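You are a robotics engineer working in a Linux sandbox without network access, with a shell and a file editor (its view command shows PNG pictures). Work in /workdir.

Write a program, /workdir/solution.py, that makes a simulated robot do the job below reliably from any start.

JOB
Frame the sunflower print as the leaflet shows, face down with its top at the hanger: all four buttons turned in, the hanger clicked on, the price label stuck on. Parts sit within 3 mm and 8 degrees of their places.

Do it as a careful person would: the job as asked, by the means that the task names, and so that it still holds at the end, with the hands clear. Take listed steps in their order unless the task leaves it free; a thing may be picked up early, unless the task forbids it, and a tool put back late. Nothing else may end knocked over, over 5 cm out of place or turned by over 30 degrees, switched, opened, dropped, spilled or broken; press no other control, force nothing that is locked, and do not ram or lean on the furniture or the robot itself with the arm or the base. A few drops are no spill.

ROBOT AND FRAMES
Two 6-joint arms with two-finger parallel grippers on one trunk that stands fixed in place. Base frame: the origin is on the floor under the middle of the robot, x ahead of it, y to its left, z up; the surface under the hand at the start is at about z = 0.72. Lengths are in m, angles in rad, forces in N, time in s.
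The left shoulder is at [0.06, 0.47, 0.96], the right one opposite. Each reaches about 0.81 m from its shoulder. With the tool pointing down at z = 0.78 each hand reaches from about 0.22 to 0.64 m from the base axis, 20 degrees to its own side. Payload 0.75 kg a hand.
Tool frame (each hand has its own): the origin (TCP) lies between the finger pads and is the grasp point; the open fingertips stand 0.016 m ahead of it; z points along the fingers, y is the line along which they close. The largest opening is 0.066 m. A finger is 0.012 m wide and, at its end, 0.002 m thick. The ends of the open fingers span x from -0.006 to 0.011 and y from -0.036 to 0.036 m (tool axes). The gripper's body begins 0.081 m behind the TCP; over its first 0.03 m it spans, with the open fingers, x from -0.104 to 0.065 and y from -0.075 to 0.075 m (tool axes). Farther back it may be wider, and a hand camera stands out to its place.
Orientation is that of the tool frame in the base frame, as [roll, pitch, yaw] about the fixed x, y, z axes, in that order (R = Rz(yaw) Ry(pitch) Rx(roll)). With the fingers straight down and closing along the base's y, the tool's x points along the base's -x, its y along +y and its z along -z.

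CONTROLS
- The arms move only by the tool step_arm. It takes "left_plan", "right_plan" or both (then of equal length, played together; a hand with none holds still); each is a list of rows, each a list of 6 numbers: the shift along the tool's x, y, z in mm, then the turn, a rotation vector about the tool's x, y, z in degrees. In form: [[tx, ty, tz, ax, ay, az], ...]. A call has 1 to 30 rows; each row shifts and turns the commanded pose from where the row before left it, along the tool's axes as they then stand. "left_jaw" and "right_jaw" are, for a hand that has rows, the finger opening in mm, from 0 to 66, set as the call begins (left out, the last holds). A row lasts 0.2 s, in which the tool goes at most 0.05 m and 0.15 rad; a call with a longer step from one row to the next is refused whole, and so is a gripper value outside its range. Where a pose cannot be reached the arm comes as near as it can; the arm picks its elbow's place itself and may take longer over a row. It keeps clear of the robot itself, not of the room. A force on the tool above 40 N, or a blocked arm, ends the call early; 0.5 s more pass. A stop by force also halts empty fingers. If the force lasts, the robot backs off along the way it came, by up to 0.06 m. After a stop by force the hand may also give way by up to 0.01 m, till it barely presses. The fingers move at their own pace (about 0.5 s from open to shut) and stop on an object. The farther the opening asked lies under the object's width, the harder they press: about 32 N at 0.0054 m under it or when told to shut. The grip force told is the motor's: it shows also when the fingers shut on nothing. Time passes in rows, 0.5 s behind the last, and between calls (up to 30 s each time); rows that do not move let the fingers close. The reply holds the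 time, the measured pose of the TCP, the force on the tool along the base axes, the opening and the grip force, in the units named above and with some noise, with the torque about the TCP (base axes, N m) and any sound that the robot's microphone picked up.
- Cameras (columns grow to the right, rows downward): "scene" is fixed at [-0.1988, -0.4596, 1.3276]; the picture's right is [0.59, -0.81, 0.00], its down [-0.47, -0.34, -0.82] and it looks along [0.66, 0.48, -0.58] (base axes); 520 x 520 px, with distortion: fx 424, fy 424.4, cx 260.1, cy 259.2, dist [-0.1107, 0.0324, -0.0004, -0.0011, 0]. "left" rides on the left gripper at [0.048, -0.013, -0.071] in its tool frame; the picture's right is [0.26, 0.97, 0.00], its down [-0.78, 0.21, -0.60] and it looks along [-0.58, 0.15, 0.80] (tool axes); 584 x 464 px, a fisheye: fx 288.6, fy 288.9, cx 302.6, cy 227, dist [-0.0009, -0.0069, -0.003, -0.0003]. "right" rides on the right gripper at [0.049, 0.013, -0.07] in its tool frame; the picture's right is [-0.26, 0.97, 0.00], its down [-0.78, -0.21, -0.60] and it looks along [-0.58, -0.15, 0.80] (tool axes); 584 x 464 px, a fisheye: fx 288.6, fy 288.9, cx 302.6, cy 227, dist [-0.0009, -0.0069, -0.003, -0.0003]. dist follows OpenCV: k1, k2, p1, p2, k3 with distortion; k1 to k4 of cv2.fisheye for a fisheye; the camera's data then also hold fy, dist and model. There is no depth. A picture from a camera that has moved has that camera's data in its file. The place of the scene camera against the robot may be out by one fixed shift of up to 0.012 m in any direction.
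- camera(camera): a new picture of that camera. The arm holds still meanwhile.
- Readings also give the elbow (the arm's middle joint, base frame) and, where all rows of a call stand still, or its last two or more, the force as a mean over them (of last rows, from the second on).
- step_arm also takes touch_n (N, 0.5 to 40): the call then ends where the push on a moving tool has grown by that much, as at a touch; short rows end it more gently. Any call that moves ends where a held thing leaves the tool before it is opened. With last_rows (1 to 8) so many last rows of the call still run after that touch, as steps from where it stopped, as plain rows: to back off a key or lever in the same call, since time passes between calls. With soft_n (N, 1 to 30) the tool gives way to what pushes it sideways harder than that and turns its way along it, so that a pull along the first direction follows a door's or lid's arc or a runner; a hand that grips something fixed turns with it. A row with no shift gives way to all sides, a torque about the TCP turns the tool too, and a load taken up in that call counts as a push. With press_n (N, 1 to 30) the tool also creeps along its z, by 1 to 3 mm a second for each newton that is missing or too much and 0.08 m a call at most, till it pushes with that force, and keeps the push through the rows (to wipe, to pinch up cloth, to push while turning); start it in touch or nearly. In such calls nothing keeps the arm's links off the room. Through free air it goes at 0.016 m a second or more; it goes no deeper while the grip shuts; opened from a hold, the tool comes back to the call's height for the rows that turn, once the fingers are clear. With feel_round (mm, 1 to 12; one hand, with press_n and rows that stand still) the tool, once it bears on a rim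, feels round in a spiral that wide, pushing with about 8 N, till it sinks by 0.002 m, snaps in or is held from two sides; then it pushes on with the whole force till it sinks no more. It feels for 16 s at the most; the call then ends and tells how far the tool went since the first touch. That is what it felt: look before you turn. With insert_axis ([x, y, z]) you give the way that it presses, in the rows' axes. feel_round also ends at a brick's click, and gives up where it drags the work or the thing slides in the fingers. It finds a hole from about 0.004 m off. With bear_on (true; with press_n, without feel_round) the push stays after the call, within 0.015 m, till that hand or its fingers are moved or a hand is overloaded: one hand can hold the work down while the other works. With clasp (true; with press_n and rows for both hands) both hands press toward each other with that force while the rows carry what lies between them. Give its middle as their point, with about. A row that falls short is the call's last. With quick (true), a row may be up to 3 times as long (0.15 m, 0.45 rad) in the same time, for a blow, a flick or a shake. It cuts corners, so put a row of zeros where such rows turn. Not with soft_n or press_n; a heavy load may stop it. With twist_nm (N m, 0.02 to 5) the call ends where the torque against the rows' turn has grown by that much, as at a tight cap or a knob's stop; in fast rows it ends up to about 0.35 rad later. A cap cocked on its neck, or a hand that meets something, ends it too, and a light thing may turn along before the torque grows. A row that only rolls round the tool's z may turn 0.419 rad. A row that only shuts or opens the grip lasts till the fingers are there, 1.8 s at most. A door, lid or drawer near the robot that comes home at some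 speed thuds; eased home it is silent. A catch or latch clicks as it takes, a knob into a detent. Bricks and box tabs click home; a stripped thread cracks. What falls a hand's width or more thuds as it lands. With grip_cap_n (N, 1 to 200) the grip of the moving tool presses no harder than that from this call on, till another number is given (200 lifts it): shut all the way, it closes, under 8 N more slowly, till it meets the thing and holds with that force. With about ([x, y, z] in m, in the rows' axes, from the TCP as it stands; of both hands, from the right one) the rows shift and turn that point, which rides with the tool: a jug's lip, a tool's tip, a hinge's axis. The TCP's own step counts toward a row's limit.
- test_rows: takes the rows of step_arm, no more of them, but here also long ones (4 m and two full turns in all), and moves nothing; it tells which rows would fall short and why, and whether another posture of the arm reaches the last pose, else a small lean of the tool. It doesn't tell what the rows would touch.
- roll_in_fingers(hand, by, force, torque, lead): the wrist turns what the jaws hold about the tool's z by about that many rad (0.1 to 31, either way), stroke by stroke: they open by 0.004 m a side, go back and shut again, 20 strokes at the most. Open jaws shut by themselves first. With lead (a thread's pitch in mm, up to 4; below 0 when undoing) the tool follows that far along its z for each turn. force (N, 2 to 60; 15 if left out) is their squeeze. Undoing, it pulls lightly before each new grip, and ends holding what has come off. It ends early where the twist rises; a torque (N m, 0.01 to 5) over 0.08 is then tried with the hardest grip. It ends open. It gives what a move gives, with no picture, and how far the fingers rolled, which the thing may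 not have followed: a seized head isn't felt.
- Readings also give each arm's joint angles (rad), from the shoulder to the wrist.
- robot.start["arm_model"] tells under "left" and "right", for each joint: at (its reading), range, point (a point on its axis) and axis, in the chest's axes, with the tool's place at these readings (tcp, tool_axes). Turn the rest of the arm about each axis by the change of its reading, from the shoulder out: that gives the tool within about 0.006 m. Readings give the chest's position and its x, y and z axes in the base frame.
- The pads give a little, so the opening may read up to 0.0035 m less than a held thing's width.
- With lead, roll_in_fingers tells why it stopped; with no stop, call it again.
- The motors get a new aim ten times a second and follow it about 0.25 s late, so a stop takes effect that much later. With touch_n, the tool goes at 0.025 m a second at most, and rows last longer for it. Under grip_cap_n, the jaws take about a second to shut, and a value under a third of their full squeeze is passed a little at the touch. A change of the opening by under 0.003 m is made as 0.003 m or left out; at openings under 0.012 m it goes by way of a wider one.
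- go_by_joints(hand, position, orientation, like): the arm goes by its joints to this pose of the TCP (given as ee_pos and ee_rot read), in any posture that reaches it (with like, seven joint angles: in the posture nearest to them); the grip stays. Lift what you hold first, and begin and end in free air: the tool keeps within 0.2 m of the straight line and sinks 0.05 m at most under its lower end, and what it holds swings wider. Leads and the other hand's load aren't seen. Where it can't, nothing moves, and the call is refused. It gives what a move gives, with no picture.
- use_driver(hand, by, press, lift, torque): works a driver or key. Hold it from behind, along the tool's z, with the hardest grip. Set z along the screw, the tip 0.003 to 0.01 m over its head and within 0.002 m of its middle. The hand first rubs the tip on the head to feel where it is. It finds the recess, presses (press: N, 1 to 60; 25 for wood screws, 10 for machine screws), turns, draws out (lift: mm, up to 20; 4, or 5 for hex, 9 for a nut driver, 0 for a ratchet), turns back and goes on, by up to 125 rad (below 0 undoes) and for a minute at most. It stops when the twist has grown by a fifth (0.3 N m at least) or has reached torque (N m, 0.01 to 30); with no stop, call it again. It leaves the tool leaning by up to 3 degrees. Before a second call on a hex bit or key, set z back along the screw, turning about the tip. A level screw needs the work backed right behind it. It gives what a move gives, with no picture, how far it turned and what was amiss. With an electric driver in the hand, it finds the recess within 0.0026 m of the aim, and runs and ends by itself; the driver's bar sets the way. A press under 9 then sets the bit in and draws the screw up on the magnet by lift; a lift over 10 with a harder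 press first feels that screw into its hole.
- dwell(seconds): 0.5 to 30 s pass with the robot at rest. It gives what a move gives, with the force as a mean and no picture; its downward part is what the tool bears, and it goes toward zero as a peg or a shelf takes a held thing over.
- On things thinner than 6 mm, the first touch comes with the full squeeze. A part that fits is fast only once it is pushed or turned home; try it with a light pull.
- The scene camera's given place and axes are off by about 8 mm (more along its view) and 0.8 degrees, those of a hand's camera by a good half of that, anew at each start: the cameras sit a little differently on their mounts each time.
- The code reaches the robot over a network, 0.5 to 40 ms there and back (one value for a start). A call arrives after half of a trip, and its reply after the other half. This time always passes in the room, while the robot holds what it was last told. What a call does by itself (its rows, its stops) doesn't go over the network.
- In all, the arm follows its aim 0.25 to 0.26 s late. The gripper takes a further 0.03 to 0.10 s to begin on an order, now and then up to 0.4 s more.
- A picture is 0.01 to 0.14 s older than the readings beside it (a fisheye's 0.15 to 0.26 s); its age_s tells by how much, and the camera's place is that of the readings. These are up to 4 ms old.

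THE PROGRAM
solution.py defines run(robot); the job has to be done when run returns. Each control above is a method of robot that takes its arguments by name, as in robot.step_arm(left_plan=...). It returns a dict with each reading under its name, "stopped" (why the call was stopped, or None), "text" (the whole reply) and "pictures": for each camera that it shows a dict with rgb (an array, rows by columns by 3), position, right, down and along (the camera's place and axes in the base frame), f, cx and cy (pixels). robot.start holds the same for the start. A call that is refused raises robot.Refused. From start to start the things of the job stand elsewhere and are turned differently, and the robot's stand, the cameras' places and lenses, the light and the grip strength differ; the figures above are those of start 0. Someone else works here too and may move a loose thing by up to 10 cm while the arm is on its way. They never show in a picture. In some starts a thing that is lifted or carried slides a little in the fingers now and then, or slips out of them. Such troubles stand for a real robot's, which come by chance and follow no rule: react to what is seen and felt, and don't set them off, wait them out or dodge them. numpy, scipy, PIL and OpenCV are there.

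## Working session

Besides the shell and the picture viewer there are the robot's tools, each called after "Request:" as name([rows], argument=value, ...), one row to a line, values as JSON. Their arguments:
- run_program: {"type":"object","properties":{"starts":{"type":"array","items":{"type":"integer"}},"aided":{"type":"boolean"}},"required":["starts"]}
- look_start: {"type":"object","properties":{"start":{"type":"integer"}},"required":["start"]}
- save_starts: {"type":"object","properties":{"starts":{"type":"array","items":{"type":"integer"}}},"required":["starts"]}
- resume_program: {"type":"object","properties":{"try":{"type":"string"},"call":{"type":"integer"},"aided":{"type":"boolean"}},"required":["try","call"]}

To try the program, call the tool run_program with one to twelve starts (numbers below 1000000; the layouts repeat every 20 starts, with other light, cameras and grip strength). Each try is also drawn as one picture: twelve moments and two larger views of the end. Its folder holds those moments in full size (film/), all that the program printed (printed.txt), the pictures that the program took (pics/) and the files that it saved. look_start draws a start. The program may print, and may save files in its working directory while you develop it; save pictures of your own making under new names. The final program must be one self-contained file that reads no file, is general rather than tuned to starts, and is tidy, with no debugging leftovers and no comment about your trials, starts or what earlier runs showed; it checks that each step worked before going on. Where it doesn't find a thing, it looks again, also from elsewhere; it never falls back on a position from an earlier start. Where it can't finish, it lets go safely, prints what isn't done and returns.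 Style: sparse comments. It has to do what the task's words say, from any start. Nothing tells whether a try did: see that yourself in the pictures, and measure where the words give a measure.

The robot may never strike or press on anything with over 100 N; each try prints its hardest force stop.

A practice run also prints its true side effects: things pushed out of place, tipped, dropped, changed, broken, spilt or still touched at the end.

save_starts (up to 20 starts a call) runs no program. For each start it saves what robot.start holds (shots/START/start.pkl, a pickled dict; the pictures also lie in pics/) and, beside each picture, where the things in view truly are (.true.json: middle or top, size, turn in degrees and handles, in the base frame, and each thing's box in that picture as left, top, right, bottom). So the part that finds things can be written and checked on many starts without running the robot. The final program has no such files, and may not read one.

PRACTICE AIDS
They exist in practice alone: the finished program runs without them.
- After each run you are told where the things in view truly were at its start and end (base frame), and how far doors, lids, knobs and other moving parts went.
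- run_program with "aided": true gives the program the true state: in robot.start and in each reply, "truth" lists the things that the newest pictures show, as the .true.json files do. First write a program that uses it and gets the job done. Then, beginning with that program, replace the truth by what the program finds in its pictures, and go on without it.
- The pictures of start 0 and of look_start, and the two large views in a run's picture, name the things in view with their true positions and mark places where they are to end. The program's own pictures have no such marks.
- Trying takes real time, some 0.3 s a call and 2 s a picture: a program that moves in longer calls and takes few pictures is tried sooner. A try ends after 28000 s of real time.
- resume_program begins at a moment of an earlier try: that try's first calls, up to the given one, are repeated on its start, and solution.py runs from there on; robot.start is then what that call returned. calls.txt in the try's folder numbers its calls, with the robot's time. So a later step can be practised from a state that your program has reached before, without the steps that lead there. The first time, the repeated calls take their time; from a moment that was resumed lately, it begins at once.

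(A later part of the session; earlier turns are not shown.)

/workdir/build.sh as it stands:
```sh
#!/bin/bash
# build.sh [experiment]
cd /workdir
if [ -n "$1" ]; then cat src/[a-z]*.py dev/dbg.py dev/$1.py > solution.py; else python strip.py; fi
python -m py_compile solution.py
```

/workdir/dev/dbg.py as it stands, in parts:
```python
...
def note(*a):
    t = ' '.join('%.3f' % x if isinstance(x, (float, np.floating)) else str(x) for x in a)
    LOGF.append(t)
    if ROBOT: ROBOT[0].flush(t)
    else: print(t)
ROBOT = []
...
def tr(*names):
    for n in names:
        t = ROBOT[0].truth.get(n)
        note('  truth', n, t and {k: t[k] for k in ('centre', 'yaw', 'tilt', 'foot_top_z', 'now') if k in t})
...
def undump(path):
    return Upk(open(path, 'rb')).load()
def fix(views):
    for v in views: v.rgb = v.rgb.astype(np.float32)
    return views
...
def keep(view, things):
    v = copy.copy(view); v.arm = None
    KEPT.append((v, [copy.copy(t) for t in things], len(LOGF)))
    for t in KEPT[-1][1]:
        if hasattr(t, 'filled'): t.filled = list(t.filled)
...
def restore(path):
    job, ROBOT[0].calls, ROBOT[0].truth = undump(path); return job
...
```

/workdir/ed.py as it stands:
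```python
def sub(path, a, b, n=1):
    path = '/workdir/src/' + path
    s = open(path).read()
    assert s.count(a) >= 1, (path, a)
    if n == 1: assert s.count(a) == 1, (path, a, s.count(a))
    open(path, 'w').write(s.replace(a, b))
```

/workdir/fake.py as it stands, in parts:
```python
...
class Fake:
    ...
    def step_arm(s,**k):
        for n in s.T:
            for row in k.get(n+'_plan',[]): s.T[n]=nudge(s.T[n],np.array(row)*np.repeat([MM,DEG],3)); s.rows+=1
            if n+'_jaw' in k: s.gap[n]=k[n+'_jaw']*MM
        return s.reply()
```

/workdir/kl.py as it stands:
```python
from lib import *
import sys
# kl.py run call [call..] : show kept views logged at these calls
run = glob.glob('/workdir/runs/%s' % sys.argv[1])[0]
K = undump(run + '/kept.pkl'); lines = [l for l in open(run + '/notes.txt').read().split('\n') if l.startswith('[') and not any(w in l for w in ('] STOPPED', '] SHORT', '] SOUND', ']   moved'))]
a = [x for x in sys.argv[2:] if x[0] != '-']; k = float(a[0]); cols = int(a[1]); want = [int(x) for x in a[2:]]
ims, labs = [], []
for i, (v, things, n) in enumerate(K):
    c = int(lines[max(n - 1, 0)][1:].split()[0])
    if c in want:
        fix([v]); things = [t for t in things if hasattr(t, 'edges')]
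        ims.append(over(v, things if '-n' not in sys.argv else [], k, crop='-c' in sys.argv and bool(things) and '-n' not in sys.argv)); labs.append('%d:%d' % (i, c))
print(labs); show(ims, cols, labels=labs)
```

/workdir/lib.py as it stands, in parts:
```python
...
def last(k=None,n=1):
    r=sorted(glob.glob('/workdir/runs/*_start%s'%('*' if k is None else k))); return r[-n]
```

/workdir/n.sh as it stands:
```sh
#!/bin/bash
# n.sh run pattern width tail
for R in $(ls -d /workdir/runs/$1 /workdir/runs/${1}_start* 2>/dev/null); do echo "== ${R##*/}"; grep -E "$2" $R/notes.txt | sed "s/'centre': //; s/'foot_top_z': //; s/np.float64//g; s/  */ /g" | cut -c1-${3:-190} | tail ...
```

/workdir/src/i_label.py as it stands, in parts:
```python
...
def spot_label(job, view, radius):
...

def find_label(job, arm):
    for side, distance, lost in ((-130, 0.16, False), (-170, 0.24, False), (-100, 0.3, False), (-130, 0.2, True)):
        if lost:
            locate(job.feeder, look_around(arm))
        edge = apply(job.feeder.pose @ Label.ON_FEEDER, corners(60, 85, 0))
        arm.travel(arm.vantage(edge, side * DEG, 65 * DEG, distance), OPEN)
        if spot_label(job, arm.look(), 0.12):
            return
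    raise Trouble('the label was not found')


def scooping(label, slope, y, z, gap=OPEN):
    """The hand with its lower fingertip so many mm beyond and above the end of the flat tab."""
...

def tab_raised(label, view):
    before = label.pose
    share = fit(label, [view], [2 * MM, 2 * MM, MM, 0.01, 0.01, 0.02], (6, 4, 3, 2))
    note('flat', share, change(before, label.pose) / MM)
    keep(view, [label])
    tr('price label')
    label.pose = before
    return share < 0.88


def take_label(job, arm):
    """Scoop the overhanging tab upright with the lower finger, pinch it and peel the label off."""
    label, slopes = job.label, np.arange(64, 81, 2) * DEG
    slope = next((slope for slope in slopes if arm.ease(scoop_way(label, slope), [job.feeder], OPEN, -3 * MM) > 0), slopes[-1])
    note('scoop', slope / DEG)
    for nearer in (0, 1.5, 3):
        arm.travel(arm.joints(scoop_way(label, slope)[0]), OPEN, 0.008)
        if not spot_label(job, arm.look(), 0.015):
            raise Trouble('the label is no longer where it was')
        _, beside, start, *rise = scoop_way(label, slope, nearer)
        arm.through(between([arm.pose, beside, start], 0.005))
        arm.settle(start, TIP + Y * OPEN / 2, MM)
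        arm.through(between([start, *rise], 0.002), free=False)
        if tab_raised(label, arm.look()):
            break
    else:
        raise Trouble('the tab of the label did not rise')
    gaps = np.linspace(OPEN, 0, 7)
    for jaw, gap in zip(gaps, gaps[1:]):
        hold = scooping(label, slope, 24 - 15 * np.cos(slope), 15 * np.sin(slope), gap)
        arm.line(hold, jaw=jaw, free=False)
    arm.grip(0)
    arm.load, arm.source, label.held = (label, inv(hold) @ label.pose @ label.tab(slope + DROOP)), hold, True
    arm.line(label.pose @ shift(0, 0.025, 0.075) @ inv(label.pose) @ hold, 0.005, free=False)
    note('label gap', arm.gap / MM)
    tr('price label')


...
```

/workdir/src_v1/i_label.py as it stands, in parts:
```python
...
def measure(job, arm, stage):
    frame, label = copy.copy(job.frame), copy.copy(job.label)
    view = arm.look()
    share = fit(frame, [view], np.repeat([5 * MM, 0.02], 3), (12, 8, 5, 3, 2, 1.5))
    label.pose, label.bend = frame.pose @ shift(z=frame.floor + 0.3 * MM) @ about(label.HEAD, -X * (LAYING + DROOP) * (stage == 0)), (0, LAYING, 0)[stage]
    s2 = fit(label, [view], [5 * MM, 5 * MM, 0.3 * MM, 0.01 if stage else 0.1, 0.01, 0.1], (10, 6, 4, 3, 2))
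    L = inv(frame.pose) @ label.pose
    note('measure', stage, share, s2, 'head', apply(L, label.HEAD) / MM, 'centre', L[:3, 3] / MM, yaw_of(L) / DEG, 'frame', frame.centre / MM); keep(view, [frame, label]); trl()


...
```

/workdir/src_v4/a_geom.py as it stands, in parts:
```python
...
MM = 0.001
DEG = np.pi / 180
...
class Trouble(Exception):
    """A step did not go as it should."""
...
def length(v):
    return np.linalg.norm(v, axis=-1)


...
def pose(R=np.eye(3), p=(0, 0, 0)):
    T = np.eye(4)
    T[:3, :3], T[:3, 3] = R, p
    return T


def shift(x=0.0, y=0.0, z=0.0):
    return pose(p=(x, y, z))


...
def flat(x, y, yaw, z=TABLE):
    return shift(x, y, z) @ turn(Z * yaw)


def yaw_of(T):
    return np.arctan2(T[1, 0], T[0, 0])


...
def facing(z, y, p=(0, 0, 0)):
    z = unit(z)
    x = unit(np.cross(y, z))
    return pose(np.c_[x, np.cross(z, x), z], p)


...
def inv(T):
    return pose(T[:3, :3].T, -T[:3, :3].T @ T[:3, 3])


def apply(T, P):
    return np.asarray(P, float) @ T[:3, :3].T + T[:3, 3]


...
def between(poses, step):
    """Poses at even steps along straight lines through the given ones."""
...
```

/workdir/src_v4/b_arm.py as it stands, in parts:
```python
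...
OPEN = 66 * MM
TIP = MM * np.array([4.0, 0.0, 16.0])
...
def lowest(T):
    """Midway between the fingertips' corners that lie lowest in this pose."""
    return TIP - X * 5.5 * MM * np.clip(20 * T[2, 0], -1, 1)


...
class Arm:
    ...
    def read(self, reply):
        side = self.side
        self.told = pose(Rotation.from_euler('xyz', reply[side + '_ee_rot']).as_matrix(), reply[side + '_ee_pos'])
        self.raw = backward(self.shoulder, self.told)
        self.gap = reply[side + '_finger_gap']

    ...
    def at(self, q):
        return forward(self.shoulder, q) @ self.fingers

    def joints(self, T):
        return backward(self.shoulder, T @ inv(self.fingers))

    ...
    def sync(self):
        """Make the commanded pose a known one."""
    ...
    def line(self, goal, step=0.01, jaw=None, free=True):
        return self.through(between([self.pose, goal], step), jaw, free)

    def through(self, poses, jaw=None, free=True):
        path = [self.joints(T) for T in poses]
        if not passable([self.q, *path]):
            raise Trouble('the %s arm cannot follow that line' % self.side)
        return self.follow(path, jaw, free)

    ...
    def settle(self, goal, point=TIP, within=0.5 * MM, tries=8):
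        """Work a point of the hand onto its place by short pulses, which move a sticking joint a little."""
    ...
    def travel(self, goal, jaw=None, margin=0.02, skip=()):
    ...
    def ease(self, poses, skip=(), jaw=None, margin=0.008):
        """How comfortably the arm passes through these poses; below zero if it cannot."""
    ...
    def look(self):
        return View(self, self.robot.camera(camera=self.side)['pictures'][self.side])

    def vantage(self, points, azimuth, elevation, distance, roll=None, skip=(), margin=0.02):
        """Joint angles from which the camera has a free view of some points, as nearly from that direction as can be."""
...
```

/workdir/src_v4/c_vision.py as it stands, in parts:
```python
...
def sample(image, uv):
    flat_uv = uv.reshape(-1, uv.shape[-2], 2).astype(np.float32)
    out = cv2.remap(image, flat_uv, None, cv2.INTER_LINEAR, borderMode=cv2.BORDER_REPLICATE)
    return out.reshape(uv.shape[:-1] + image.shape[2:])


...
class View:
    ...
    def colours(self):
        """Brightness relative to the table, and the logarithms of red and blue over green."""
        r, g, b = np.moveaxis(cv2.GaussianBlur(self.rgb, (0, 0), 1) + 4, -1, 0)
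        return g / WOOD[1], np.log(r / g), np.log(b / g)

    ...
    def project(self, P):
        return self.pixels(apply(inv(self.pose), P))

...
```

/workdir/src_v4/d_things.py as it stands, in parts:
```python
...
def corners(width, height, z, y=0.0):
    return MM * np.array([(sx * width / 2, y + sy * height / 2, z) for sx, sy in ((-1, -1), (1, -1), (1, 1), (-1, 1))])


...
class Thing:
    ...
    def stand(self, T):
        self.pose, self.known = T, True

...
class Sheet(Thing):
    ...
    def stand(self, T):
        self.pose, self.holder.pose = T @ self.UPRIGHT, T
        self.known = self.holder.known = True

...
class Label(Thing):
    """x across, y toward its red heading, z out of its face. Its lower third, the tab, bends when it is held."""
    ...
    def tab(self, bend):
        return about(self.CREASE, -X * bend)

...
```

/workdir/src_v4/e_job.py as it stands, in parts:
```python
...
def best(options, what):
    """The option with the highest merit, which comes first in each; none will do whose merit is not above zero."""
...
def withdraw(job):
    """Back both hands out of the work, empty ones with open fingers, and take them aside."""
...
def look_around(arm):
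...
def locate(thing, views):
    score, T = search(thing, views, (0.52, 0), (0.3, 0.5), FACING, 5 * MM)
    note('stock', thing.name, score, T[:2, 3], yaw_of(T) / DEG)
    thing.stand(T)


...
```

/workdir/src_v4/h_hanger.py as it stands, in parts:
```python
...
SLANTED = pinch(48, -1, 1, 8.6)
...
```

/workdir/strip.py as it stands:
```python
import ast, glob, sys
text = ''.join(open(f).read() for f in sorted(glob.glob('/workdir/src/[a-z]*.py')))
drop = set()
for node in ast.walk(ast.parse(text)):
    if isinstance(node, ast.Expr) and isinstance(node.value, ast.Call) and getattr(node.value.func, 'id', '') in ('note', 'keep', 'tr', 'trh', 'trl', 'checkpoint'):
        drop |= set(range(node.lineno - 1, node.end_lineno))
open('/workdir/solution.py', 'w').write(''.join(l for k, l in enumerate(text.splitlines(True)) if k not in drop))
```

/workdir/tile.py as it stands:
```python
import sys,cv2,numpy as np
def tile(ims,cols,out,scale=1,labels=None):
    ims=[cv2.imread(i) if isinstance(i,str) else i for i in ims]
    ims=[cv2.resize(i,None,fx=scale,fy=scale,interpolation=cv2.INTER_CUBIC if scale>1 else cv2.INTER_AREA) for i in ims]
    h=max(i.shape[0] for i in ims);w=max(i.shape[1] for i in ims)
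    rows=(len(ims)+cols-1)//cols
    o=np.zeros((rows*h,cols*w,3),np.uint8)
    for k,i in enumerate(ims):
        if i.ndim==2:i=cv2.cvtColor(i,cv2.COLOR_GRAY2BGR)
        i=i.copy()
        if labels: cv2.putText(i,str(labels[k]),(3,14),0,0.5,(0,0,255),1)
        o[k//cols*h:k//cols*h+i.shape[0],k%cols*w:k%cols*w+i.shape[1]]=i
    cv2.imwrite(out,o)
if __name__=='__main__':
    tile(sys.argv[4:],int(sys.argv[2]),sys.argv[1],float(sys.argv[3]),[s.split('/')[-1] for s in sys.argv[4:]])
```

View /workdir/v/a.png

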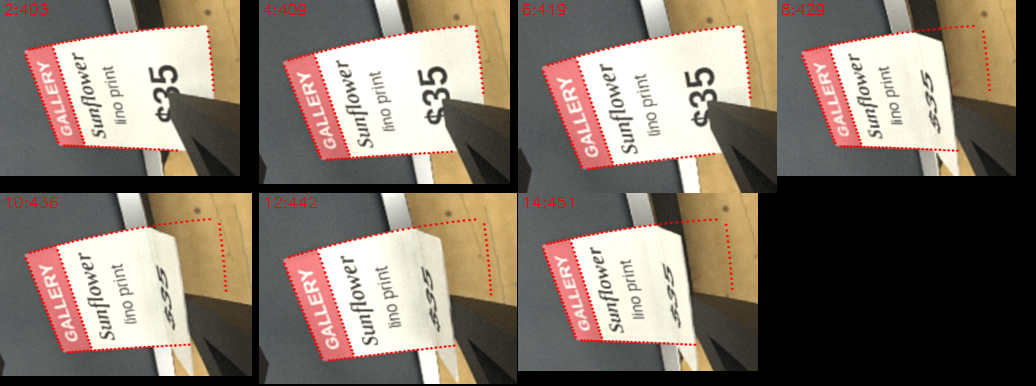

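```bash
cd /workdir && cat > dev/sc5.py <<'E'
@experiment
def run(robot):
    job = restore('/workdir/runs/065_start126/step19.pkl')
    arm, label = job.right, job.label
    for a in job.arms: a.read(robot.start); a.sync()
    home = flat(0.2594, -0.2857, -91.465 * DEG, 0.7961)
    withdraw(job)
    find_label(job, arm)
    job.feeder.stand(flat(*(home @ inv(label.ON_FEEDER))[:2, 3], yaw_of(home)))
    hold = facing(-Z, X) @ shift(*-TIP)
    options = []
    for half in (1, -1):
        touch = shift(y=0.015) @ facing(-Z, X * half); touch = touch @ shift(*-lowest(touch))
        options.append((arm.ease([shift(z=h) @ T @ touch for T in (label.pose, home) for h in (0.03, 0)], [job.feeder], 0.03), touch))
    touch, = best(options, 'label')
    start, down, there, away = (shift(z=h * MM) @ T @ touch for T, h in ((label.pose, 8), (label.pose, -3), (home, -3), (home, 30)))
    arm.travel(arm.joints(shift(z=0.02) @ start), 0.03, 0.008)
    arm.line(start); arm.settle(start, within=MM)
    arm.through(between([start, down, there], 0.003), free=False)
    note('force', ROBOT[0].last['right_ft_force']); tr('price label')
    arm.line(away); tr('price label')
    find_label(job, arm)
    take_label(job, arm)
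    note('END')
E
./build.sh sc5
```

```text
(no output)
```

Request:
resume_program(try="065_start126", call=370, aided=true)

```text
start 126: the program ran to its end; ended at 842 s after 43 calls; force stops 9, the hardest at 60 N; side effects: none; picture: runs/070_start126/film.png
truly, at the start (base frame, m): picture frame middle [0.445, -0.083, 0.728], turned -29.0 degrees; glass pane middle [0.371, 0.345, 0.802], turned -79.0 degrees; window mat middle [0.439, -0.308, 0.802], turned -93.0 degrees; sunflower print middle [0.579, 0.309, 0.802], turned -83.0 degrees; backing board middle [0.527, -0.297, 0.802], turned -91.0 degrees; price label middle [0.255, -0.284, 0.795], turned -92.0 degrees; picture hanger middle [0.394, 0.122, 0.725], turned -97.0 degrees; left turn button middle [0.393, -0.051, 0.741], turned to 0.0 degrees (shut 0.0, open 90.0); bottom turn button middle [0.469, 0.002, 0.741], turned to 0.0 degrees (shut 0.0, open 90.0); right turn button middle [0.497, -0.114, 0.741], turned to 0.0 degrees (shut 0.0, open 90.0); top turn button middle [0.449, -0.183, 0.741], turned to 0.0 degrees (shut 0.0, open 90.0); hanger block middle [0.29, 0.29, 0.729], turned -90.0 degrees; label feeder middle [0.3, -0.286, 0.757], turned -92.0 degrees
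truly, at the end (base frame, m): picture frame middle [0.479, -0.007, 0.728], turned -90.0 degrees; backing board middle [0.478, -0.006, 0.733], turned -90.0 degrees; price label middle [0.3, -0.286, 0.795], turned -90.0 degrees; picture hanger middle [0.387, -0.006, 0.738], turned 90.0 degrees; label feeder middle [0.301, -0.285, 0.757], turned -92.0 degrees; sheet holder middle [0.436, -0.308, 0.731], turned -93.0 degrees; sheet holder middle [0.528, -0.297, 0.731], turned -90.0 degrees; top turn button middle [0.403, -0.049, 0.741], turned to 90.0 degrees (shut 0.0, open 90.0); sheet holder middle [0.37, 0.345, 0.731], turned -79.0 degrees; hanger block middle [0.29, 0.29, 0.729], turned -90.0 degrees; right turn button middle [0.467, -0.058, 0.741], turned to 90.0 degrees (shut 0.0, open 90.0); left turn button middle [0.491, 0.044, 0.741], turned to 90.0 degrees (shut 0.0, open 90.0); sheet holder middle [0.58, 0.309, 0.731], turned -83.0 degrees; bottom turn button middle [0.555, 0.003, 0.741], turned to 90.0 degrees (shut 0.0, open 90.0)
truly, parts that move: left turn button turns from 0 (shut) to 90 (open) degrees: 0 at the start, 0 to 90 on the way, 90 at the end; bottom turn button turns from 0 (shut) to 90 (open) degrees: 0 at the start, 0 to 90 on the way, 90 at the end; right turn button turns from 0 (shut) to 90 (open) degrees: 0 at the start, 0 to 90 on the way, 90 at the end; top turn button turns from 0 (shut) to 90 (open) degrees: 0 at the start, 0 to 90 on the way, 90 at the end
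```

```bash
cd /workdir && R=$(ls runs | tail -1); ./n.sh $R '.' 200
```

```text
== 070_start126
[357 782s] moved price label [0.255, -0.284, 0.795] -92.0 -> [0.3, -0.287, 0.795] -90.0 tilt 0
[363 794s] label 0.921 1.000 [ 0.3036 -0.288 0.797 ] -90.006
[363 794s] truth price label {[0.3, -0.287, 0.795], 'yaw': -90.0, 'tilt': 0, [0.795, 0.796]}
[363 794s] best label 0.715
[368 802s] settle 0.544
[369 807s] force [0.7, -2.3, 5.0]
[369 807s] truth price label {[0.3, -0.287, 0.795], 'yaw': -90.0, 'tilt': 0, [0.795, 0.796]}
[370 808s] truth price label {[0.3, -0.287, 0.795], 'yaw': -90.0, 'tilt': 0, [0.795, 0.796]}
[372 812s] label 0.928 1.000 [ 0.3037 -0.2878 0.7971] -89.993
[372 812s] truth price label {[0.3, -0.287, 0.795], 'yaw': -90.0, 'tilt': 0, [0.795, 0.796]}
[372 812s] scoop 64.000
[374 817s] label 0.910 1.000 [ 0.3042 -0.2877 0.7961] -89.913
[374 817s] truth price label {[0.3, -0.287, 0.795], 'yaw': -90.0, 'tilt': 0, [0.795, 0.796]}
[375 820s] STOPPED stopped in row 10 (right hand): the force on the tool passed its limit at 58 N (the readings are from after the stop); the commanded pose is now the m
[377 822s] STOPPED stopped in row 2 (right hand): the force on the tool passed its limit at 60 N (the readings are from after the stop); the commanded pose is now the me
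[378 822s] settle 15.676
[379 824s] STOPPED stopped in row 3 (right hand): the force on the tool passed its limit at 55 N (the readings are from after the stop); the commanded pose is now the me
[381 824s] flat 1.000 [-0.311 -0.0064 0.0821 1.2972 1.5673 -0.6701]
[381 824s] truth price label {[0.3, -0.287, 0.795], 'yaw': -90.0, 'tilt': 0, [0.795, 0.796]}
[383 827s] label 0.913 1.000 [ 0.3041 -0.2876 0.7964] -89.942
[383 827s] truth price label {[0.3, -0.287, 0.795], 'yaw': -90.0, 'tilt': 0, [0.795, 0.796]}
[384 829s] STOPPED stopped in row 8 (right hand): the force on the tool passed its limit at 40 N (the readings are from after the stop); the commanded pose is now the me
[386 831s] STOPPED stopped in row 2 (right hand): the force on the tool passed its limit at 51 N (the readings are from after the stop); the commanded pose is now the me
[387 831s] settle 14.343
[388 832s] STOPPED stopped in row 3 (right hand): the force on the tool passed its limit at 51 N (the readings are from after the stop); the commanded pose is now the me
[390 833s] flat 1.000 [-0.1311 0.0285 -0.364 0.8834 1.3271 -0.327 ]
[390 833s] truth price label {[0.3, -0.287, 0.795], 'yaw': -90.0, 'tilt': 0, [0.795, 0.796]}
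[392 835s] label 0.903 1.000 [ 0.3042 -0.2876 0.7967] -90.051
[392 835s] truth price label {[0.3, -0.287, 0.795], 'yaw': -90.0, 'tilt': 0, [0.795, 0.796]}
[393 838s] STOPPED stopped in row 9 (right hand): the force on the tool passed its limit at 40 N (the readings are from after the stop); the commanded pose is now the me
[395 839s] STOPPED stopped in row 2 (right hand): the force on the tool passed its limit at 58 N (the readings are from after the stop); the commanded pose is now the me
[396 840s] settle 15.251
[397 841s] STOPPED stopped in row 3 (right hand): the force on the tool passed its limit at 41 N (the readings are from after the stop); the commanded pose is now the me
[399 842s] flat 1.000 [ 0.0678 0.113 -0.5302 0.8071 1.0303 -1.0477]
[399 842s] truth price label {[0.3, -0.286, 0.795], 'yaw': -90.0, 'tilt': 0, [0.795, 0.796]}
[399 842s] CRASH Trouble the tab of the label did not rise [('take_label', 1876)]
[399 842s] dumped kept
[399 842s] dumped lags
```

```bash
cd /workdir && python - <<'E'
from ed import sub
sub('i_label.py','''        if not spot_label(job, arm.look(), 0.015):
            raise Trouble('the label is no longer where it was')
''','''        view = arm.look()
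        if not spot_label(job, view, 0.015):
            raise Trouble('the label is no longer where it was')
        if not overhangs(label, view):
            raise Trouble('the label does not stand out from its feeder')
''')
sub('i_label.py','''def tab_raised(label, view):''','''def overhangs(label, view):
    """Whether the table shows beside the tab."""
    beside = view.project(apply(label.pose, MM * np.array([(x, -30, 0) for x in (-40, -32, 32, 40)])))
    note('beside', sample(view.colours()[2], beside))
    return sample(view.colours()[2], beside).min() < -0.25


def tab_raised(label, view):''')
sub('i_label.py','''def find_label(job, arm):
    for side, distance, lost in ((-130, 0.16, False), (-170, 0.24, False), (-100, 0.3, False), (-130, 0.2, True)):
        if lost:
            locate(job.feeder, look_around(arm))
        edge = apply(job.feeder.pose @ Label.ON_FEEDER, corners(60, 85, 0))
        arm.travel(arm.vantage(edge, side * DEG, 65 * DEG, distance), OPEN)
        if spot_label(job, arm.look(), 0.12):
            return
    raise''','''def find_label(job, arm):
    before = job.feeder.pose
    for side, distance, lost in ((-130, 0.16, False), (-170, 0.24, False), (-100, 0.3, False), (-130, 0.2, True)):
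        with suppress(Trouble):
            if lost:
                locate(job.feeder, look_around(arm))
            edge = apply(job.feeder.pose @ Label.ON_FEEDER, corners(60, 85, 0))
            arm.travel(arm.vantage(edge, side * DEG, 65 * DEG, distance), OPEN)
            if spot_label(job, arm.look(), 0.12):
                return
    job.feeder.pose = before
    raise''')
E
python - <<'E'
from lib import *
for run in sorted(glob.glob('/workdir/runs/06[25]_start*'))+['/workdir/runs/070_start126','/workdir/runs/069_start123']:
    K=undump(run+'/kept.pkl'); row=[]
    for v,t,n in K:
        if len(t)==1 and isinstance(t[0],Label) and length(v.pose[:3,3]-t[0].centre)<0.135:
            fix([v]); beside = v.project(apply(t[0].pose, MM * np.array([(x, -30, 0) for x in (-40, -32, 32, 40)])))
            row.append(str(sample(v.colours()[2], beside).round(2)))
    print(run[-12:],*row[:3])
E
./n.sh 065_start120 'hanger|watch|seat|placed|TROUBLE|gap' 190 400 | awk -F'[[ ]' '$2>=290' | head -50
```

```text
062_start107 [-0.21 -0.31 -0.46 -0.45]
062_start109 [-0.46 -0.49 -0.45 -0.43]
062_start110 [-0.43 -0.42 -0.43 -0.43]
062_start111 [-0.42 -0.42 -0.44 -0.43]
062_start113
062_start115 [-0.44 -0.48 -0.46 -0.46]
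062_start116 [-0.43 -0.44 -0.45 -0.47]
062_start117 [-0.43 -0.46 -0.46 -0.46]
062_start118 [-0.44 -0.46 -0.44 -0.43]
062_start119 [-0.44 -0.47 -0.45 -0.36]
065_start120
065_start121 [-0.51 -0.49 -0.44 -0.45]
065_start122 [-0.43 -0.46 -0.44 -0.46]
065_start123 [-0.45 -0.44 -0.46 -0.44]
065_start124 [-0.48 -0.47 -0.48 -0.46]
065_start125 [-0.47 -0.45 -0.49 -0.48]
065_start126 [-0.41 -0.41 -0.41 -0.41] [0.02 0.01 0.01 0.01] [0.01 0.01 0.01 0.02]
065_start128 [-0.46 -0.47 -0.43 -0.42]
065_start132
065_start134 [-0.5  -0.49 -0.46 -0.47]
070_start126 [-0.    0.    0.01  0.02] [0.02 0.01 0.02 0.01] [0.02 0.01 0.02 0.02]
069_start123 [-0.47 -0.48 -0.38 -0.36] [-0.4  -0.12 -0.45 -0.46] [-0.46 -0.45 -0.46 -0.45]
[311 689s] hanger 0.543 [0.97, 0.76] [0.365 0.1426 0.7233] 172.773
[311 689s] truth picture hanger {[0.364, 0.143, 0.725], 'yaw': 173.0, 'tilt': 90, [0.72, 0.73]}
[314 699s] hanger 0.923 [0.69, 0.53] [0.3644 0.1385 0.7236] 173.665
[314 699s] truth picture hanger {[0.364, 0.143, 0.725], 'yaw': 173.0, 'tilt': 90, [0.72, 0.73]}
[331 718s] gap 21.100
[332 719s] moved picture hanger [0.366, 0.14, 0.726] 172.0 -> [0.366, 0.14, 0.765] 172.0 tilt 69
[332 719s] dumped hanger_taken
[333 726s] moved picture hanger [0.366, 0.14, 0.765] 172.0 -> [0.381, -0.018, 0.867] 122.0 tilt 36
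[334 731s] moved picture hanger [0.381, -0.018, 0.867] 122.0 -> [0.388, -0.002, 0.767] 89.0 tilt 20
[339 739s] watch [0.86 0.68] [ -0.7 3.2 1.6 -0.5 -11.8 -5.1] at [ -1.3 -94.7 46.3] frame [482.2 -4.4 720.1] -90.360
[339 739s] true in frame picture hanger [ 0.7 -95. 47. ] 180.000 20 [0.757, 0.778] [0.483, -0.003, 0.728] -91.000
[340 742s] moved picture hanger [0.388, -0.002, 0.767] 89.0 -> [0.392, -0.002, 0.748] 89.0 tilt 20
[352 751s] watch [0.85 0.54] [ 0.8 1.3 -3.1 -33.7 -2.2 7.1] at [ -1.7 -95.1 23.4] frame [483.8 -3.5 720.3] -90.467
[352 751s] true in frame picture hanger [ 0.6 -92. 28. ] 181.000 20 [0.738, 0.758] [0.483, -0.003, 0.728] -91.000
[364 760s] watch [0.85 0.54] [ 0.5 0.3 -0.1 -20.2 -2.7 -6.6] at [ -1.8 -90.1 23.9] frame [481.7 -4.3 720. ] -90.291
[364 760s] true in frame picture hanger [ 2.6 -89. 28. ] 180.000 19 [0.738, 0.759] [0.483, -0.003, 0.728] -91.000
[376 770s] watch [0.85 0.62] [ 0. -0.5 0.1 -4.7 -1.7 -4. ] at [ 1.5 -91.8 20.1] frame [482.3 -4.9 720.5] -90.536
[376 770s] true in frame picture hanger [ 5.6 -89.9 25. ] 180.000 18 [0.735, 0.755] [0.483, -0.003, 0.728] -91.000
[376 770s] to seat [ -1.5 0.2 3.9 -7.2 -11.5 -14.6]
[377 772s] moved picture hanger [0.393, -0.007, 0.745] 89.0 -> [0.375, -0.007, 0.729] 89.0 tilt 180
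[381 775s] placed [0.84 0.28] [ -2.6 0. 2. -11. 120.7 160.8]
[381 775s] true in frame picture hanger [ 5.9 -107.9 9. ] 180.000 180 [0.72, 0.737] [0.483, -0.003, 0.728] -91.000
[381 775s] TROUBLE set_hanger the hanger is not on its plate 
[402 830s] hanger 0.815 [0.36, 0.19] [ 0.3803 -0.0074 0.7284] -90.268
[402 830s] truth picture hanger {[0.375, -0.007, 0.729], 'yaw': 89.0, 'tilt': 180, [0.72, 0.737]}
[406 837s] hanger 0.829 [0.27, 0.16] [ 0.3809 -0.0094 0.7227] -104.700
[406 837s] truth picture hanger {[0.375, -0.007, 0.729], 'yaw': 89.0, 'tilt': 180, [0.72, 0.737]}
[406 837s] TROUBLE set_hanger the hanger was not found 
[422 877s] hanger 0.817 [0.42, 0.34] [ 0.3744 -0.0074 0.7281] 90.718
[422 877s] truth picture hanger {[0.375, -0.007, 0.729], 'yaw': 89.0, 'tilt': 180, [0.72, 0.737]}
[426 884s] hanger 0.830 [0.4, 0.25] [ 0.3806 -0.0081 0.7289] -90.267
[426 884s] truth picture hanger {[0.375, -0.007, 0.729], 'yaw': 89.0, 'tilt': 180, [0.72, 0.737]}
[426 884s] TROUBLE set_hanger the hanger was not found 
[442 924s] hanger 0.811 [0.4, 0.36] [ 0.3796 -0.007 0.7289] -90.340
[442 924s] truth picture hanger {[0.375, -0.007, 0.729], 'yaw': 89.0, 'tilt': 180, [0.72, 0.737]}
[446 932s] hanger 0.819 [0.58, 0.35] [ 0.3775 -0.0072 0.728 ] -89.342
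[446 932s] truth picture hanger {[0.375, -0.007, 0.729], 'yaw': 89.0, 'tilt': 180, [0.72, 0.737]}
[448 936s] hanger 0.873 [0.54, 0.42] [ 0.379 -0.0066 0.7259] -85.616
[448 936s] truth picture hanger {[0.375, -0.007, 0.729], 'yaw': 89.0, 'tilt': 180, [0.72, 0.737]}
[448 936s] TROUBLE set_hanger the hanger is no longer where it was 
```

```bash
cd /workdir && rm -f v/a.png; python kl.py 065_start120 3 3 311 314 339 -c; ./n.sh '06[25]' '\] hanger |\] gap 2' 120 | grep -v '^==' | awk '{print $3,$4,$5,$6}' | tr '\n' ';' | sed 's/hanger //g; s/gap/\ngap/g' | cut -c1-150
```

```text
['57:311', '58:314', '60:339', '61:339']

gap 2.200 [ 1.3201;0.509 [0.9, 0.72];0.918 [0.72, 0.58];
gap 21.300  ;
gap 2.100 [ 2.1592;0.872 [0.95, 0.57];0.826 [0.91, 0.53];0.748 [0.94, 0.58];0.954 [0.74, 0.56];
gap 21.100  ;
gap 2.100 [ 0.2561;0.519 [0.94, 0.71];0.945 [0.96, 0.53];
gap 21.000  ;
gap 2.200 [ 0.1819;0.778 [0.93, 0.58];0.990 [1.0, 0.47];
gap 21.100  ;
gap 2.000 [ 0.3711;0.720 [0.96, 0.69];0.962 [0.65, 0.52];
gap 21.200  ;
gap 2.000 [-1.417 2.501;0.778 [0.92, 0.58];0.991 [0.99, 0.47];
gap 21.100  ;0.548 [0.96, 0.75];0.758 [0.91, 0.53];0.787 [0.88, 0.53];0.952 [0.84, 0.53];
gap 21.100  ;
gap 2.000 [-1.1455 0.2909;0.715 [0.94, 0.59];0.743 [0.95, 0.57];0.798 [0.85, 0.5];0.972 [0.96, 0.53];
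gap 21.100  ;
gap 2.200 [-1.5189 -1.0769;0.684 [0.97, 0.72];0.857 [0.96, 0.59];0.832 [0.92, 0.59];0.946 [0.64, 0.55];
gap 21.200  ;
gap 2.100 [ 0.5471;0.825 [0.97, 0.63];0.986 [1.0, 0.53];
gap 21.200  ;
gap 2.000 [ 0.2065;0.543 [0.97, 0.76];0.923 [0.69, 0.53];
gap 21.100  ;0.815 [0.36, 0.19];0.829 [0.27, 0.16];0.817 [0.42, 0.34];0.830 [0.4, 0.25];0.811 [0.4, 0.36];0.819 [0.58, 0.35];0.873 [0.54, 0.42];
gap 2.000 [-1.2006 -0.1383;0.781 [0.96, 0.6];0.791 [0.92, 0.57];0.836 [0.9, 0.52];0.977 [0.96, 0.53];
gap 21.100  ;
gap 2.100 [ 0.2365;0.572 [0.94, 0.77];0.979 [1.0, 0.47];
gap 21.100  ;0.799 [0.95, 0.67];0.813 [0.91, 0.58];0.818 [0.97, 0.6];0.945 [0.75, 0.55];
gap 21.100  ;
gap 2.000 [-0.369 0.5533;0.783 [0.98, 0.68];0.788 [0.89, 0.54];0.794 [0.86, 0.59];0.956 [0.71, 0.52];0.805 [0.95, 0.58];0.936 [0.74, 0.53];
gap 21.100  ;0.801 [0.93, 0.58];0.989 [1.0, 0.57];
gap 21.100  ;
gap 2.000 [ 0.049;0.865 [0.96, 0.59];0.954 [0.76, 0.53];
gap 21.100  ;
gap 2.000 [-1.5401 -0.6721;0.583 [0.95, 0.69];0.981 [1.0, 0.45];
gap 21.100  ;
gap 2.000 [-0.258 0.3838;0.632 [0.88, 0.68];0.930 [0.93, 0.56];
gap 21.100  ;
gap 2.000 [-2.2408 -0.7446;0.759 [0.92, 0.54];0.989 [0.98, 0.48];
gap 21.200  ;
```

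View /workdir/v/a.png

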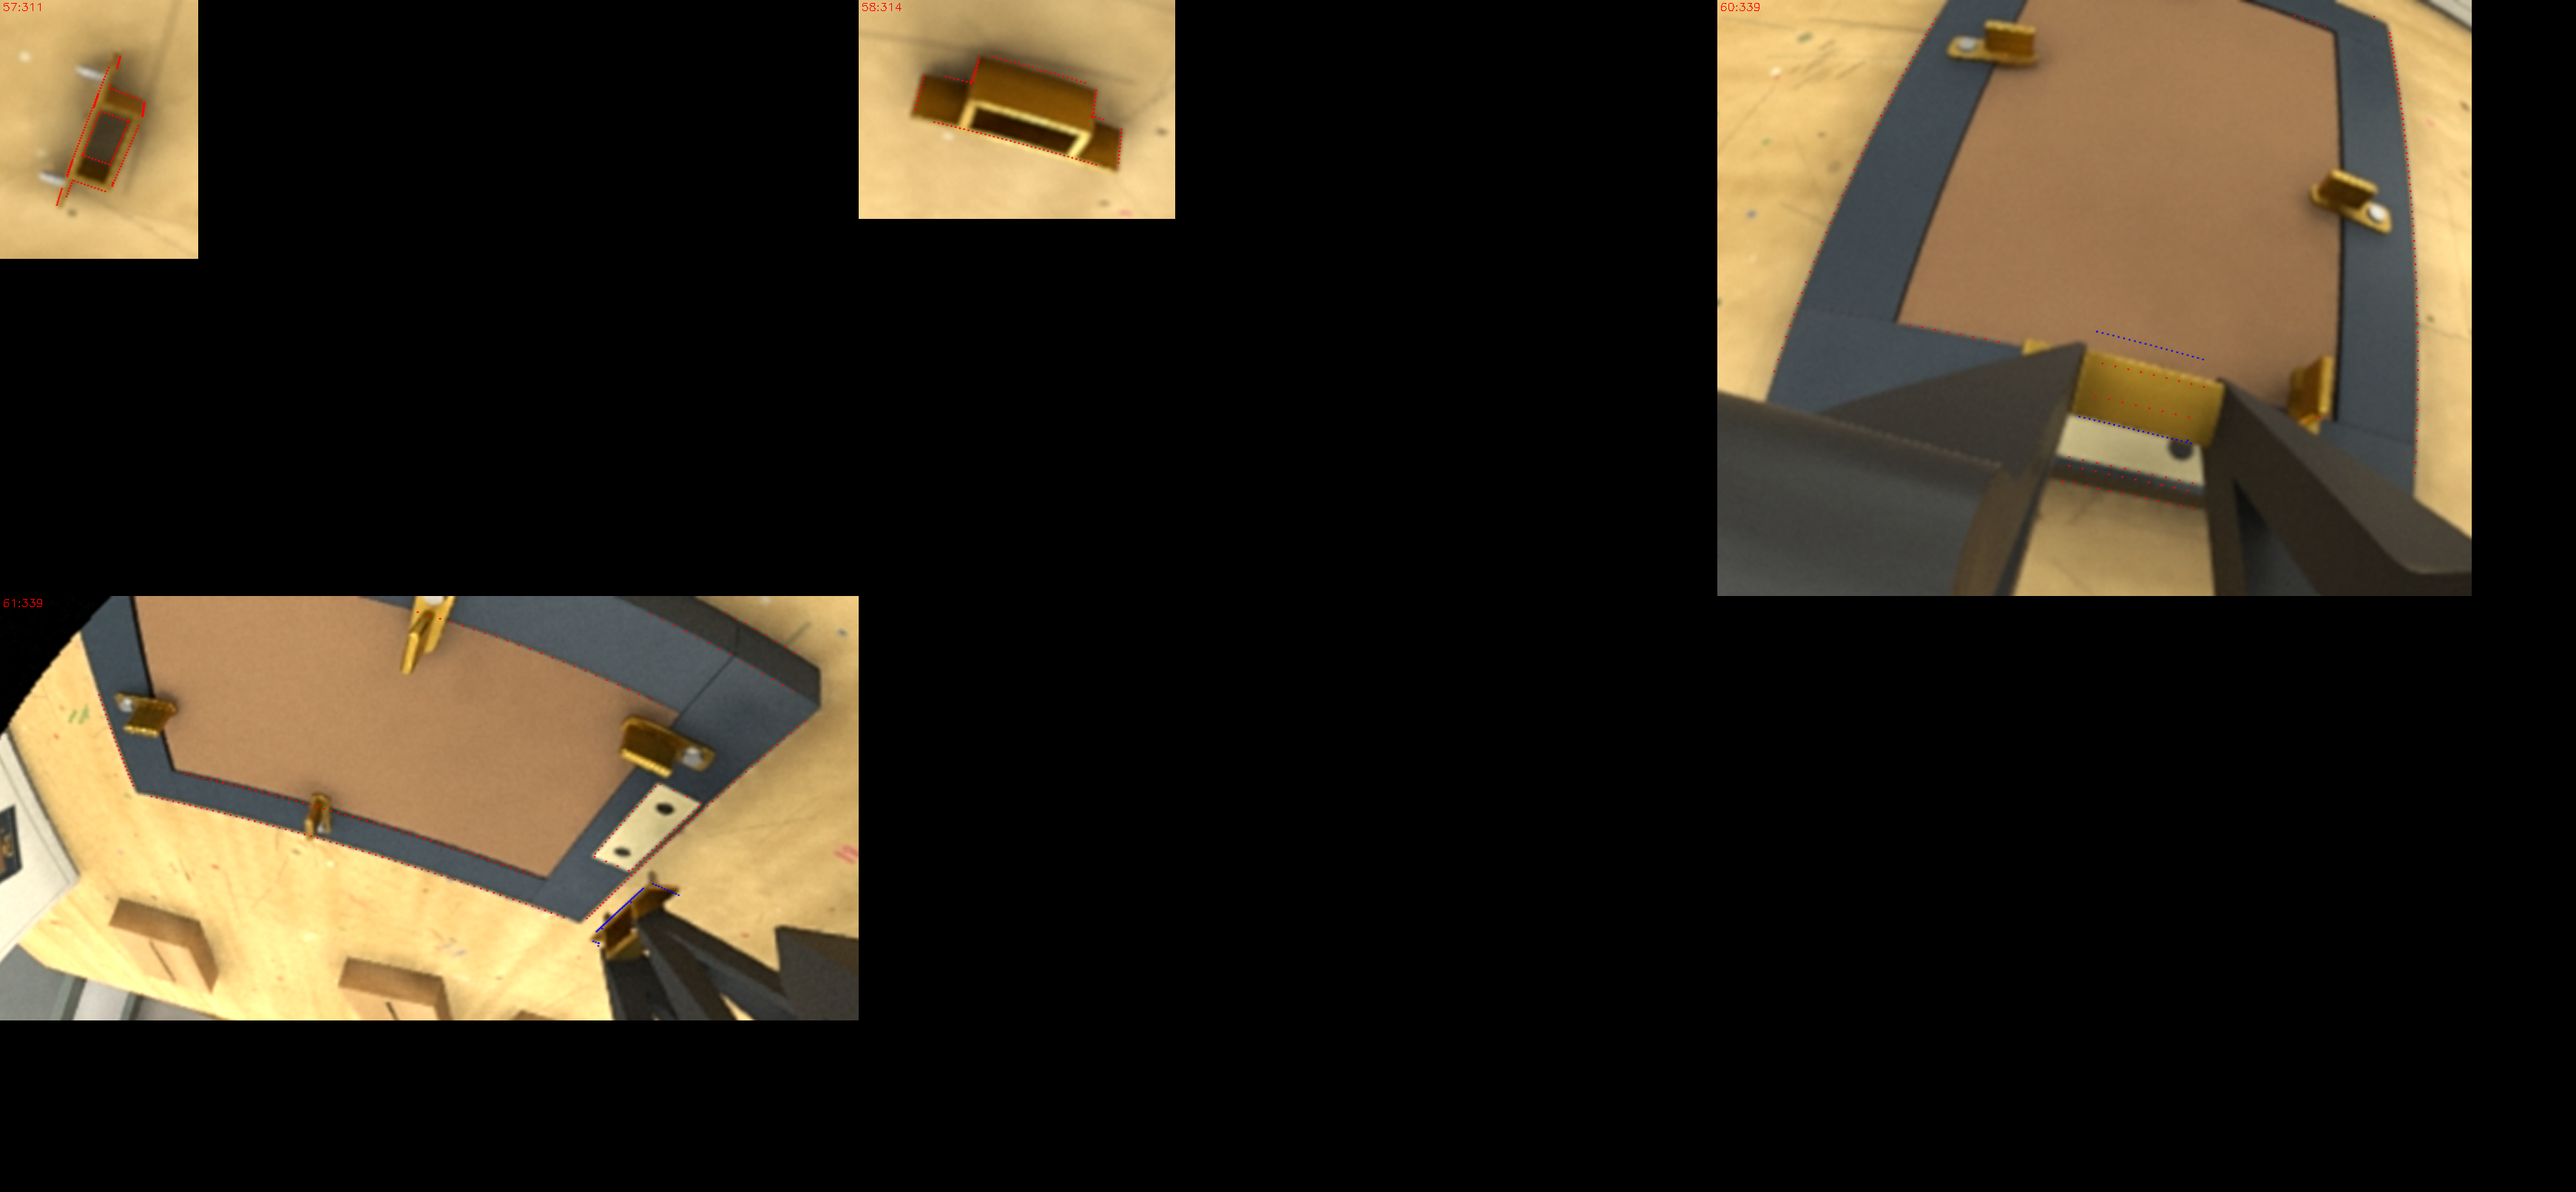

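```bash
cd /workdir && ./n.sh 065_start120 'settle' 190 400 | awk -F'[[ ]' '$2>=311 && $2<=335'; cat > t50.py <<'E'
from lib import *
import sys
for run in sorted(glob.glob('/workdir/runs/06[25]_start*')):
    job,calls,truth=undump(run+'/hanger_taken.pkl'); arm=job.left; L=undump(run+'/lags.pkl')
    H=arm.source@inv(SLANTED)
    i=next(k for k,l in enumerate(L) if l[0]=='left' and np.allclose(l[3],arm.q))
    tr_=[]
    for l in L[i-22:i]:
        if l[0]!='left': continue
        T=inv(H)@arm.at(l[3]); p=apply(T,TIP)/MM
        if length(p-[0,1,8.6])<20: tr_.append(p)
    tr_=np.array(tr_); low=tr_[tr_[:,1]<6]
    w=[l for l in open(run+'/notes.txt') if '] watch' in l and int(l[1:].split()[0])>calls][0]
    print(run[-3:],len(low),'min z %.1f min y %.1f maxx %.1f'%(low[:,2].min(),low[:,1].min(),np.abs(low[:,0]).max()),'end',tr_[-2].round(1),' '.join(w.split()[3:13]))
    if run.endswith('120'): print(tr_.round(1).tolist())
E
python t50.py
```

```text
[321 707s] settle 0.467
[330 716s] settle 1.509
107 10 min z 7.3 min y 1.3 maxx 2.4 end [-1.9  1.5  7.9] [0.92 0.98] [ -0.9 1.4 -1.1 -56.5 -28.7 8.3] at
109 9 min z 1.3 min y 0.3 maxx 2.4 end [0.2 0.5 8.8] [0.84 0.99] [ 0.1 2.2 0.6 -61.2 6.1 -3.3] at
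110 3 min z 8.5 min y 0.8 maxx 1.3 end [0.4 0.8 8.5] [0.86 0.97] [ -0.5 1. 1.6 -47.2 -11.6 -9.4] at
111 10 min z 7.4 min y -0.7 maxx 0.9 end [-0.5  0.9  8.1] [0.91 0.94] [ -1.4 0.5 0.3 -60.5 -5.3 -10.5] at
113 10 min z 8.0 min y 1.9 maxx 5.3 end [3.6 2.2 8.1] [0.81 0.84] [ 1.1 2.1 0.1 -59.1 16.9 1.5] at
115 6 min z 8.0 min y 0.6 maxx 1.2 end [-0.1  1.3  9.2] [0.88 1. ] [ -0.3 2. 0.9 -53.7 -0.1 6.2]
116 6 min z 1.9 min y 0.3 maxx 3.3 end [0.2 0.6 8.9] [0.99 0.99] [ 0.2 1.2 1. -53.2 4.7 5.7] at
117 10 min z 7.7 min y 0.5 maxx 1.7 end [0.4 0.6 8.8] [0.98 0.99] [ 0. 2.2 0.5 -60.2 5.2 3.7] at
118 10 min z 8.3 min y 0.3 maxx 1.1 end [0.2 1.  9. ] [0.98 0.96] [ 1.1 -2.7 2.2 -94.7 9.3 5.5] at
119 2 min z 8.4 min y 1.4 maxx 0.5 end [-0.5  1.4  8.4] [0.96 0.98] [ -0.3 -0.1 1. -68.3 -2.8 2. ]
120 10 min z 7.6 min y 1.3 maxx 1.6 end [-1.1  1.8  7.9] [0.86 0.68] [ -0.7 3.2 1.6 -0.5 -11.8 -5.1] at
[[2.0, 13.4, 7.7], [0.1, 13.6, 8.8], [-0.5, 13.1, 8.6], [0.7, 12.1, 8.8], [-0.7, 13.8, 8.1], [0.1, 13.0, 8.5], [0.4, 12.8, 8.8], [0.4, 1.7, 7.6], [0.1, 1.5, 7.9], [0.2, 1.6, 7.8], [0.1, 1.7, 7.7], [-1.2, 1.4, 9.2], [-0.8, 1.5, 8.7], [-0.7, 1.5, 8.7], [-0.7, 1.3, 8.1], [-1.1, 1.8, 7.9], [-1.6, 2.2, 7.6]]
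121 7 min z 2.0 min y -0.5 maxx 1.4 end [0.4 1.6 8.8] [0.89 0.98] [ 0.2 1. 2. -62.2 4.4 -4.4] at
122 5 min z 8.0 min y 0.8 maxx 0.8 end [-0.   0.8  8.2] [0.98 0.96] [ -0.4 2.4 0.7 19.3 -12.2 4.9] at
123 12 min z 0.5 min y 0.0 maxx 1.0 end [0.4 1.2 8.6] [0.86 0.96] [ 0.2 2.1 1.1 -55.4 6.6 -2.5] at
124 10 min z 7.8 min y 0.8 maxx 5.2 end [-0.3  0.9  8.9] [0.94 0.98] [ -0. 0.4 1.5 -59.8 -2.1 3.6] at
125 3 min z 8.4 min y 1.0 maxx 0.3 end [0.2 1.  8.7] [0.9 0.98] [ 0.2 1. 1.4 -54.5 3.6 0.4] at
126 9 min z 7.8 min y 0.2 maxx 1.6 end [0.2 1.  8.4] [0.88 0.99] [ -0.5 0.8 1.1 -46.1 -0.6 -0.8] at
128 3 min z 8.3 min y 0.6 maxx 0.8 end [-0.3  0.6  8.3] [0.85 0.96] [ -0.1 1.2 2.1 -64. 8.6 -4.1] at
132 5 min z 7.0 min y 0.8 maxx 1.6 end [0.5 0.8 8.6] [0.86 0.93] [ -0.2 3.5 1.4 -51.4 12.5 -11.5] at
134 8 min z 6.9 min y 0.4 maxx 1.1 end [0.4 0.5 8.8] [0.98 0.97] [ -0.8 1.7 -1.3 -12.3 -3.3 -6.1] at
```

```bash
cd /workdir && cat > dev/h1.py <<'E'
@experiment
def run(robot):
    job = restore('/workdir/runs/065_start120/hanger_taken.pkl')
    arm, hanger = job.left, job.hanger
    for a in job.arms: a.read(robot.start)
    arm.load = None
    hanger.pose = arm.source @ inv(SLANTED)
    note('tip', apply(inv(hanger.pose) @ arm.pose, TIP) / MM, robot.start['left_ft_force']); tr('picture hanger')
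    v = arm.look(); keep(v, [hanger]); note('a'); tr('picture hanger')
    o = arm.other; o.sync()
    o.travel(o.vantage(apply(hanger.pose, corners(40, 10, 5)), -80 * DEG, 20 * DEG, 0.13, margin=0.008), OPEN, 0.008)
    v = o.look(); keep(v, [hanger]); note('b'); tr('picture hanger')
    robot.step_arm(left_plan=[[0] * 6] * 3, left_jaw=0)
    v = arm.look(); keep(v, [hanger]); note('c'); tr('picture hanger')
    v = o.look(); keep(v, [hanger]); note('d')
E
./build.sh h1
```

```text
(no output)
```

Request:
resume_program(try="065_start120", call=330, aided=true)

```text
start 120: the program ran to its end; ended at 728 s after 8 calls; force stops 0; side effects: framing hanger is still touched; picture: runs/071_start120/film.png
truly, at the start (base frame, m): picture frame middle [0.453, -0.057, 0.728], turned -94.0 degrees; glass pane middle [0.439, 0.305, 0.802], turned -77.0 degrees; window mat middle [0.488, -0.243, 0.802], turned -73.0 degrees; sunflower print middle [0.637, 0.324, 0.802], turned -94.0 degrees; backing board middle [0.593, -0.299, 0.802], turned -93.0 degrees; price label middle [0.278, -0.319, 0.795], turned -69.0 degrees; picture hanger middle [0.364, 0.143, 0.725], turned 173.0 degrees; left turn button middle [0.459, 0.003, 0.741], turned to 0.0 degrees (shut 0.0, open 90.0); top turn button middle [0.364, -0.103, 0.741], turned to 0.0 degrees (shut 0.0, open 90.0); right turn button middle [0.447, -0.117, 0.741], turned to 0.0 degrees (shut 0.0, open 90.0); hanger block middle [0.34, 0.29, 0.729], turned -90.0 degrees; label feeder middle [0.32, -0.303, 0.757], turned -69.0 degrees; bottom turn button middle [0.539, -0.043, 0.741], turned to 0.0 degrees (shut 0.0, open 90.0); sheet holder middle [0.44, 0.305, 0.731], turned -77.0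 degrees; sheet holder middle [0.486, -0.244, 0.731], turned -73.0 degrees; sheet holder middle [0.593, -0.299, 0.731], turned -93.0 degrees
truly, at the end (base frame, m): picture frame middle [0.483, -0.003, 0.728], turned -91.0 degrees; backing board middle [0.482, -0.003, 0.733], turned -91.0 degrees; price label middle [0.278, -0.319, 0.795], turned -69.0 degrees; picture hanger middle [0.366, 0.141, 0.726], turned 172.0 degrees; left turn button middle [0.496, 0.047, 0.741], turned to 90.0 degrees (shut 0.0, open 90.0); top turn button middle [0.407, -0.045, 0.741], turned to 90.0 degrees (shut 0.0, open 90.0); hanger block middle [0.34, 0.29, 0.729], turned -90.0 degrees; right turn button middle [0.471, -0.054, 0.741], turned to 90.0 degrees (shut 0.0, open 90.0); sheet holder middle [0.44, 0.306, 0.731], turned -76.0 degrees; sheet holder middle [0.638, 0.323, 0.731], turned -94.0 degrees; sheet holder middle [0.484, -0.244, 0.731], turned -74.0 degrees; framing leaflet middle [0.759, 0.011, 0.853], turned -97.0 degrees; label feeder middle [0.32, -0.303, 0.757], turned -69.0 degrees; sheet holder middle [0.593, -0.299, 0.731], turned -94.0 degrees
truly, parts that move: left turn button turns from 0 (shut) to 90 (open) degrees: 0 at the start, 0 to 90 on the way, 90 at the end; top turn button turns from 0 (shut) to 90 (open) degrees: 0 at the start, 0 to 90 on the way, 90 at the end; right turn button turns from 0 (shut) to 90 (open) degrees: 0 at the start, 0 to 90 on the way, 90 at the end; bottom turn button turns from 0 (shut) to 90 (open) degrees: 0 at the start, 0 to 90 on the way, 90 at the end
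```

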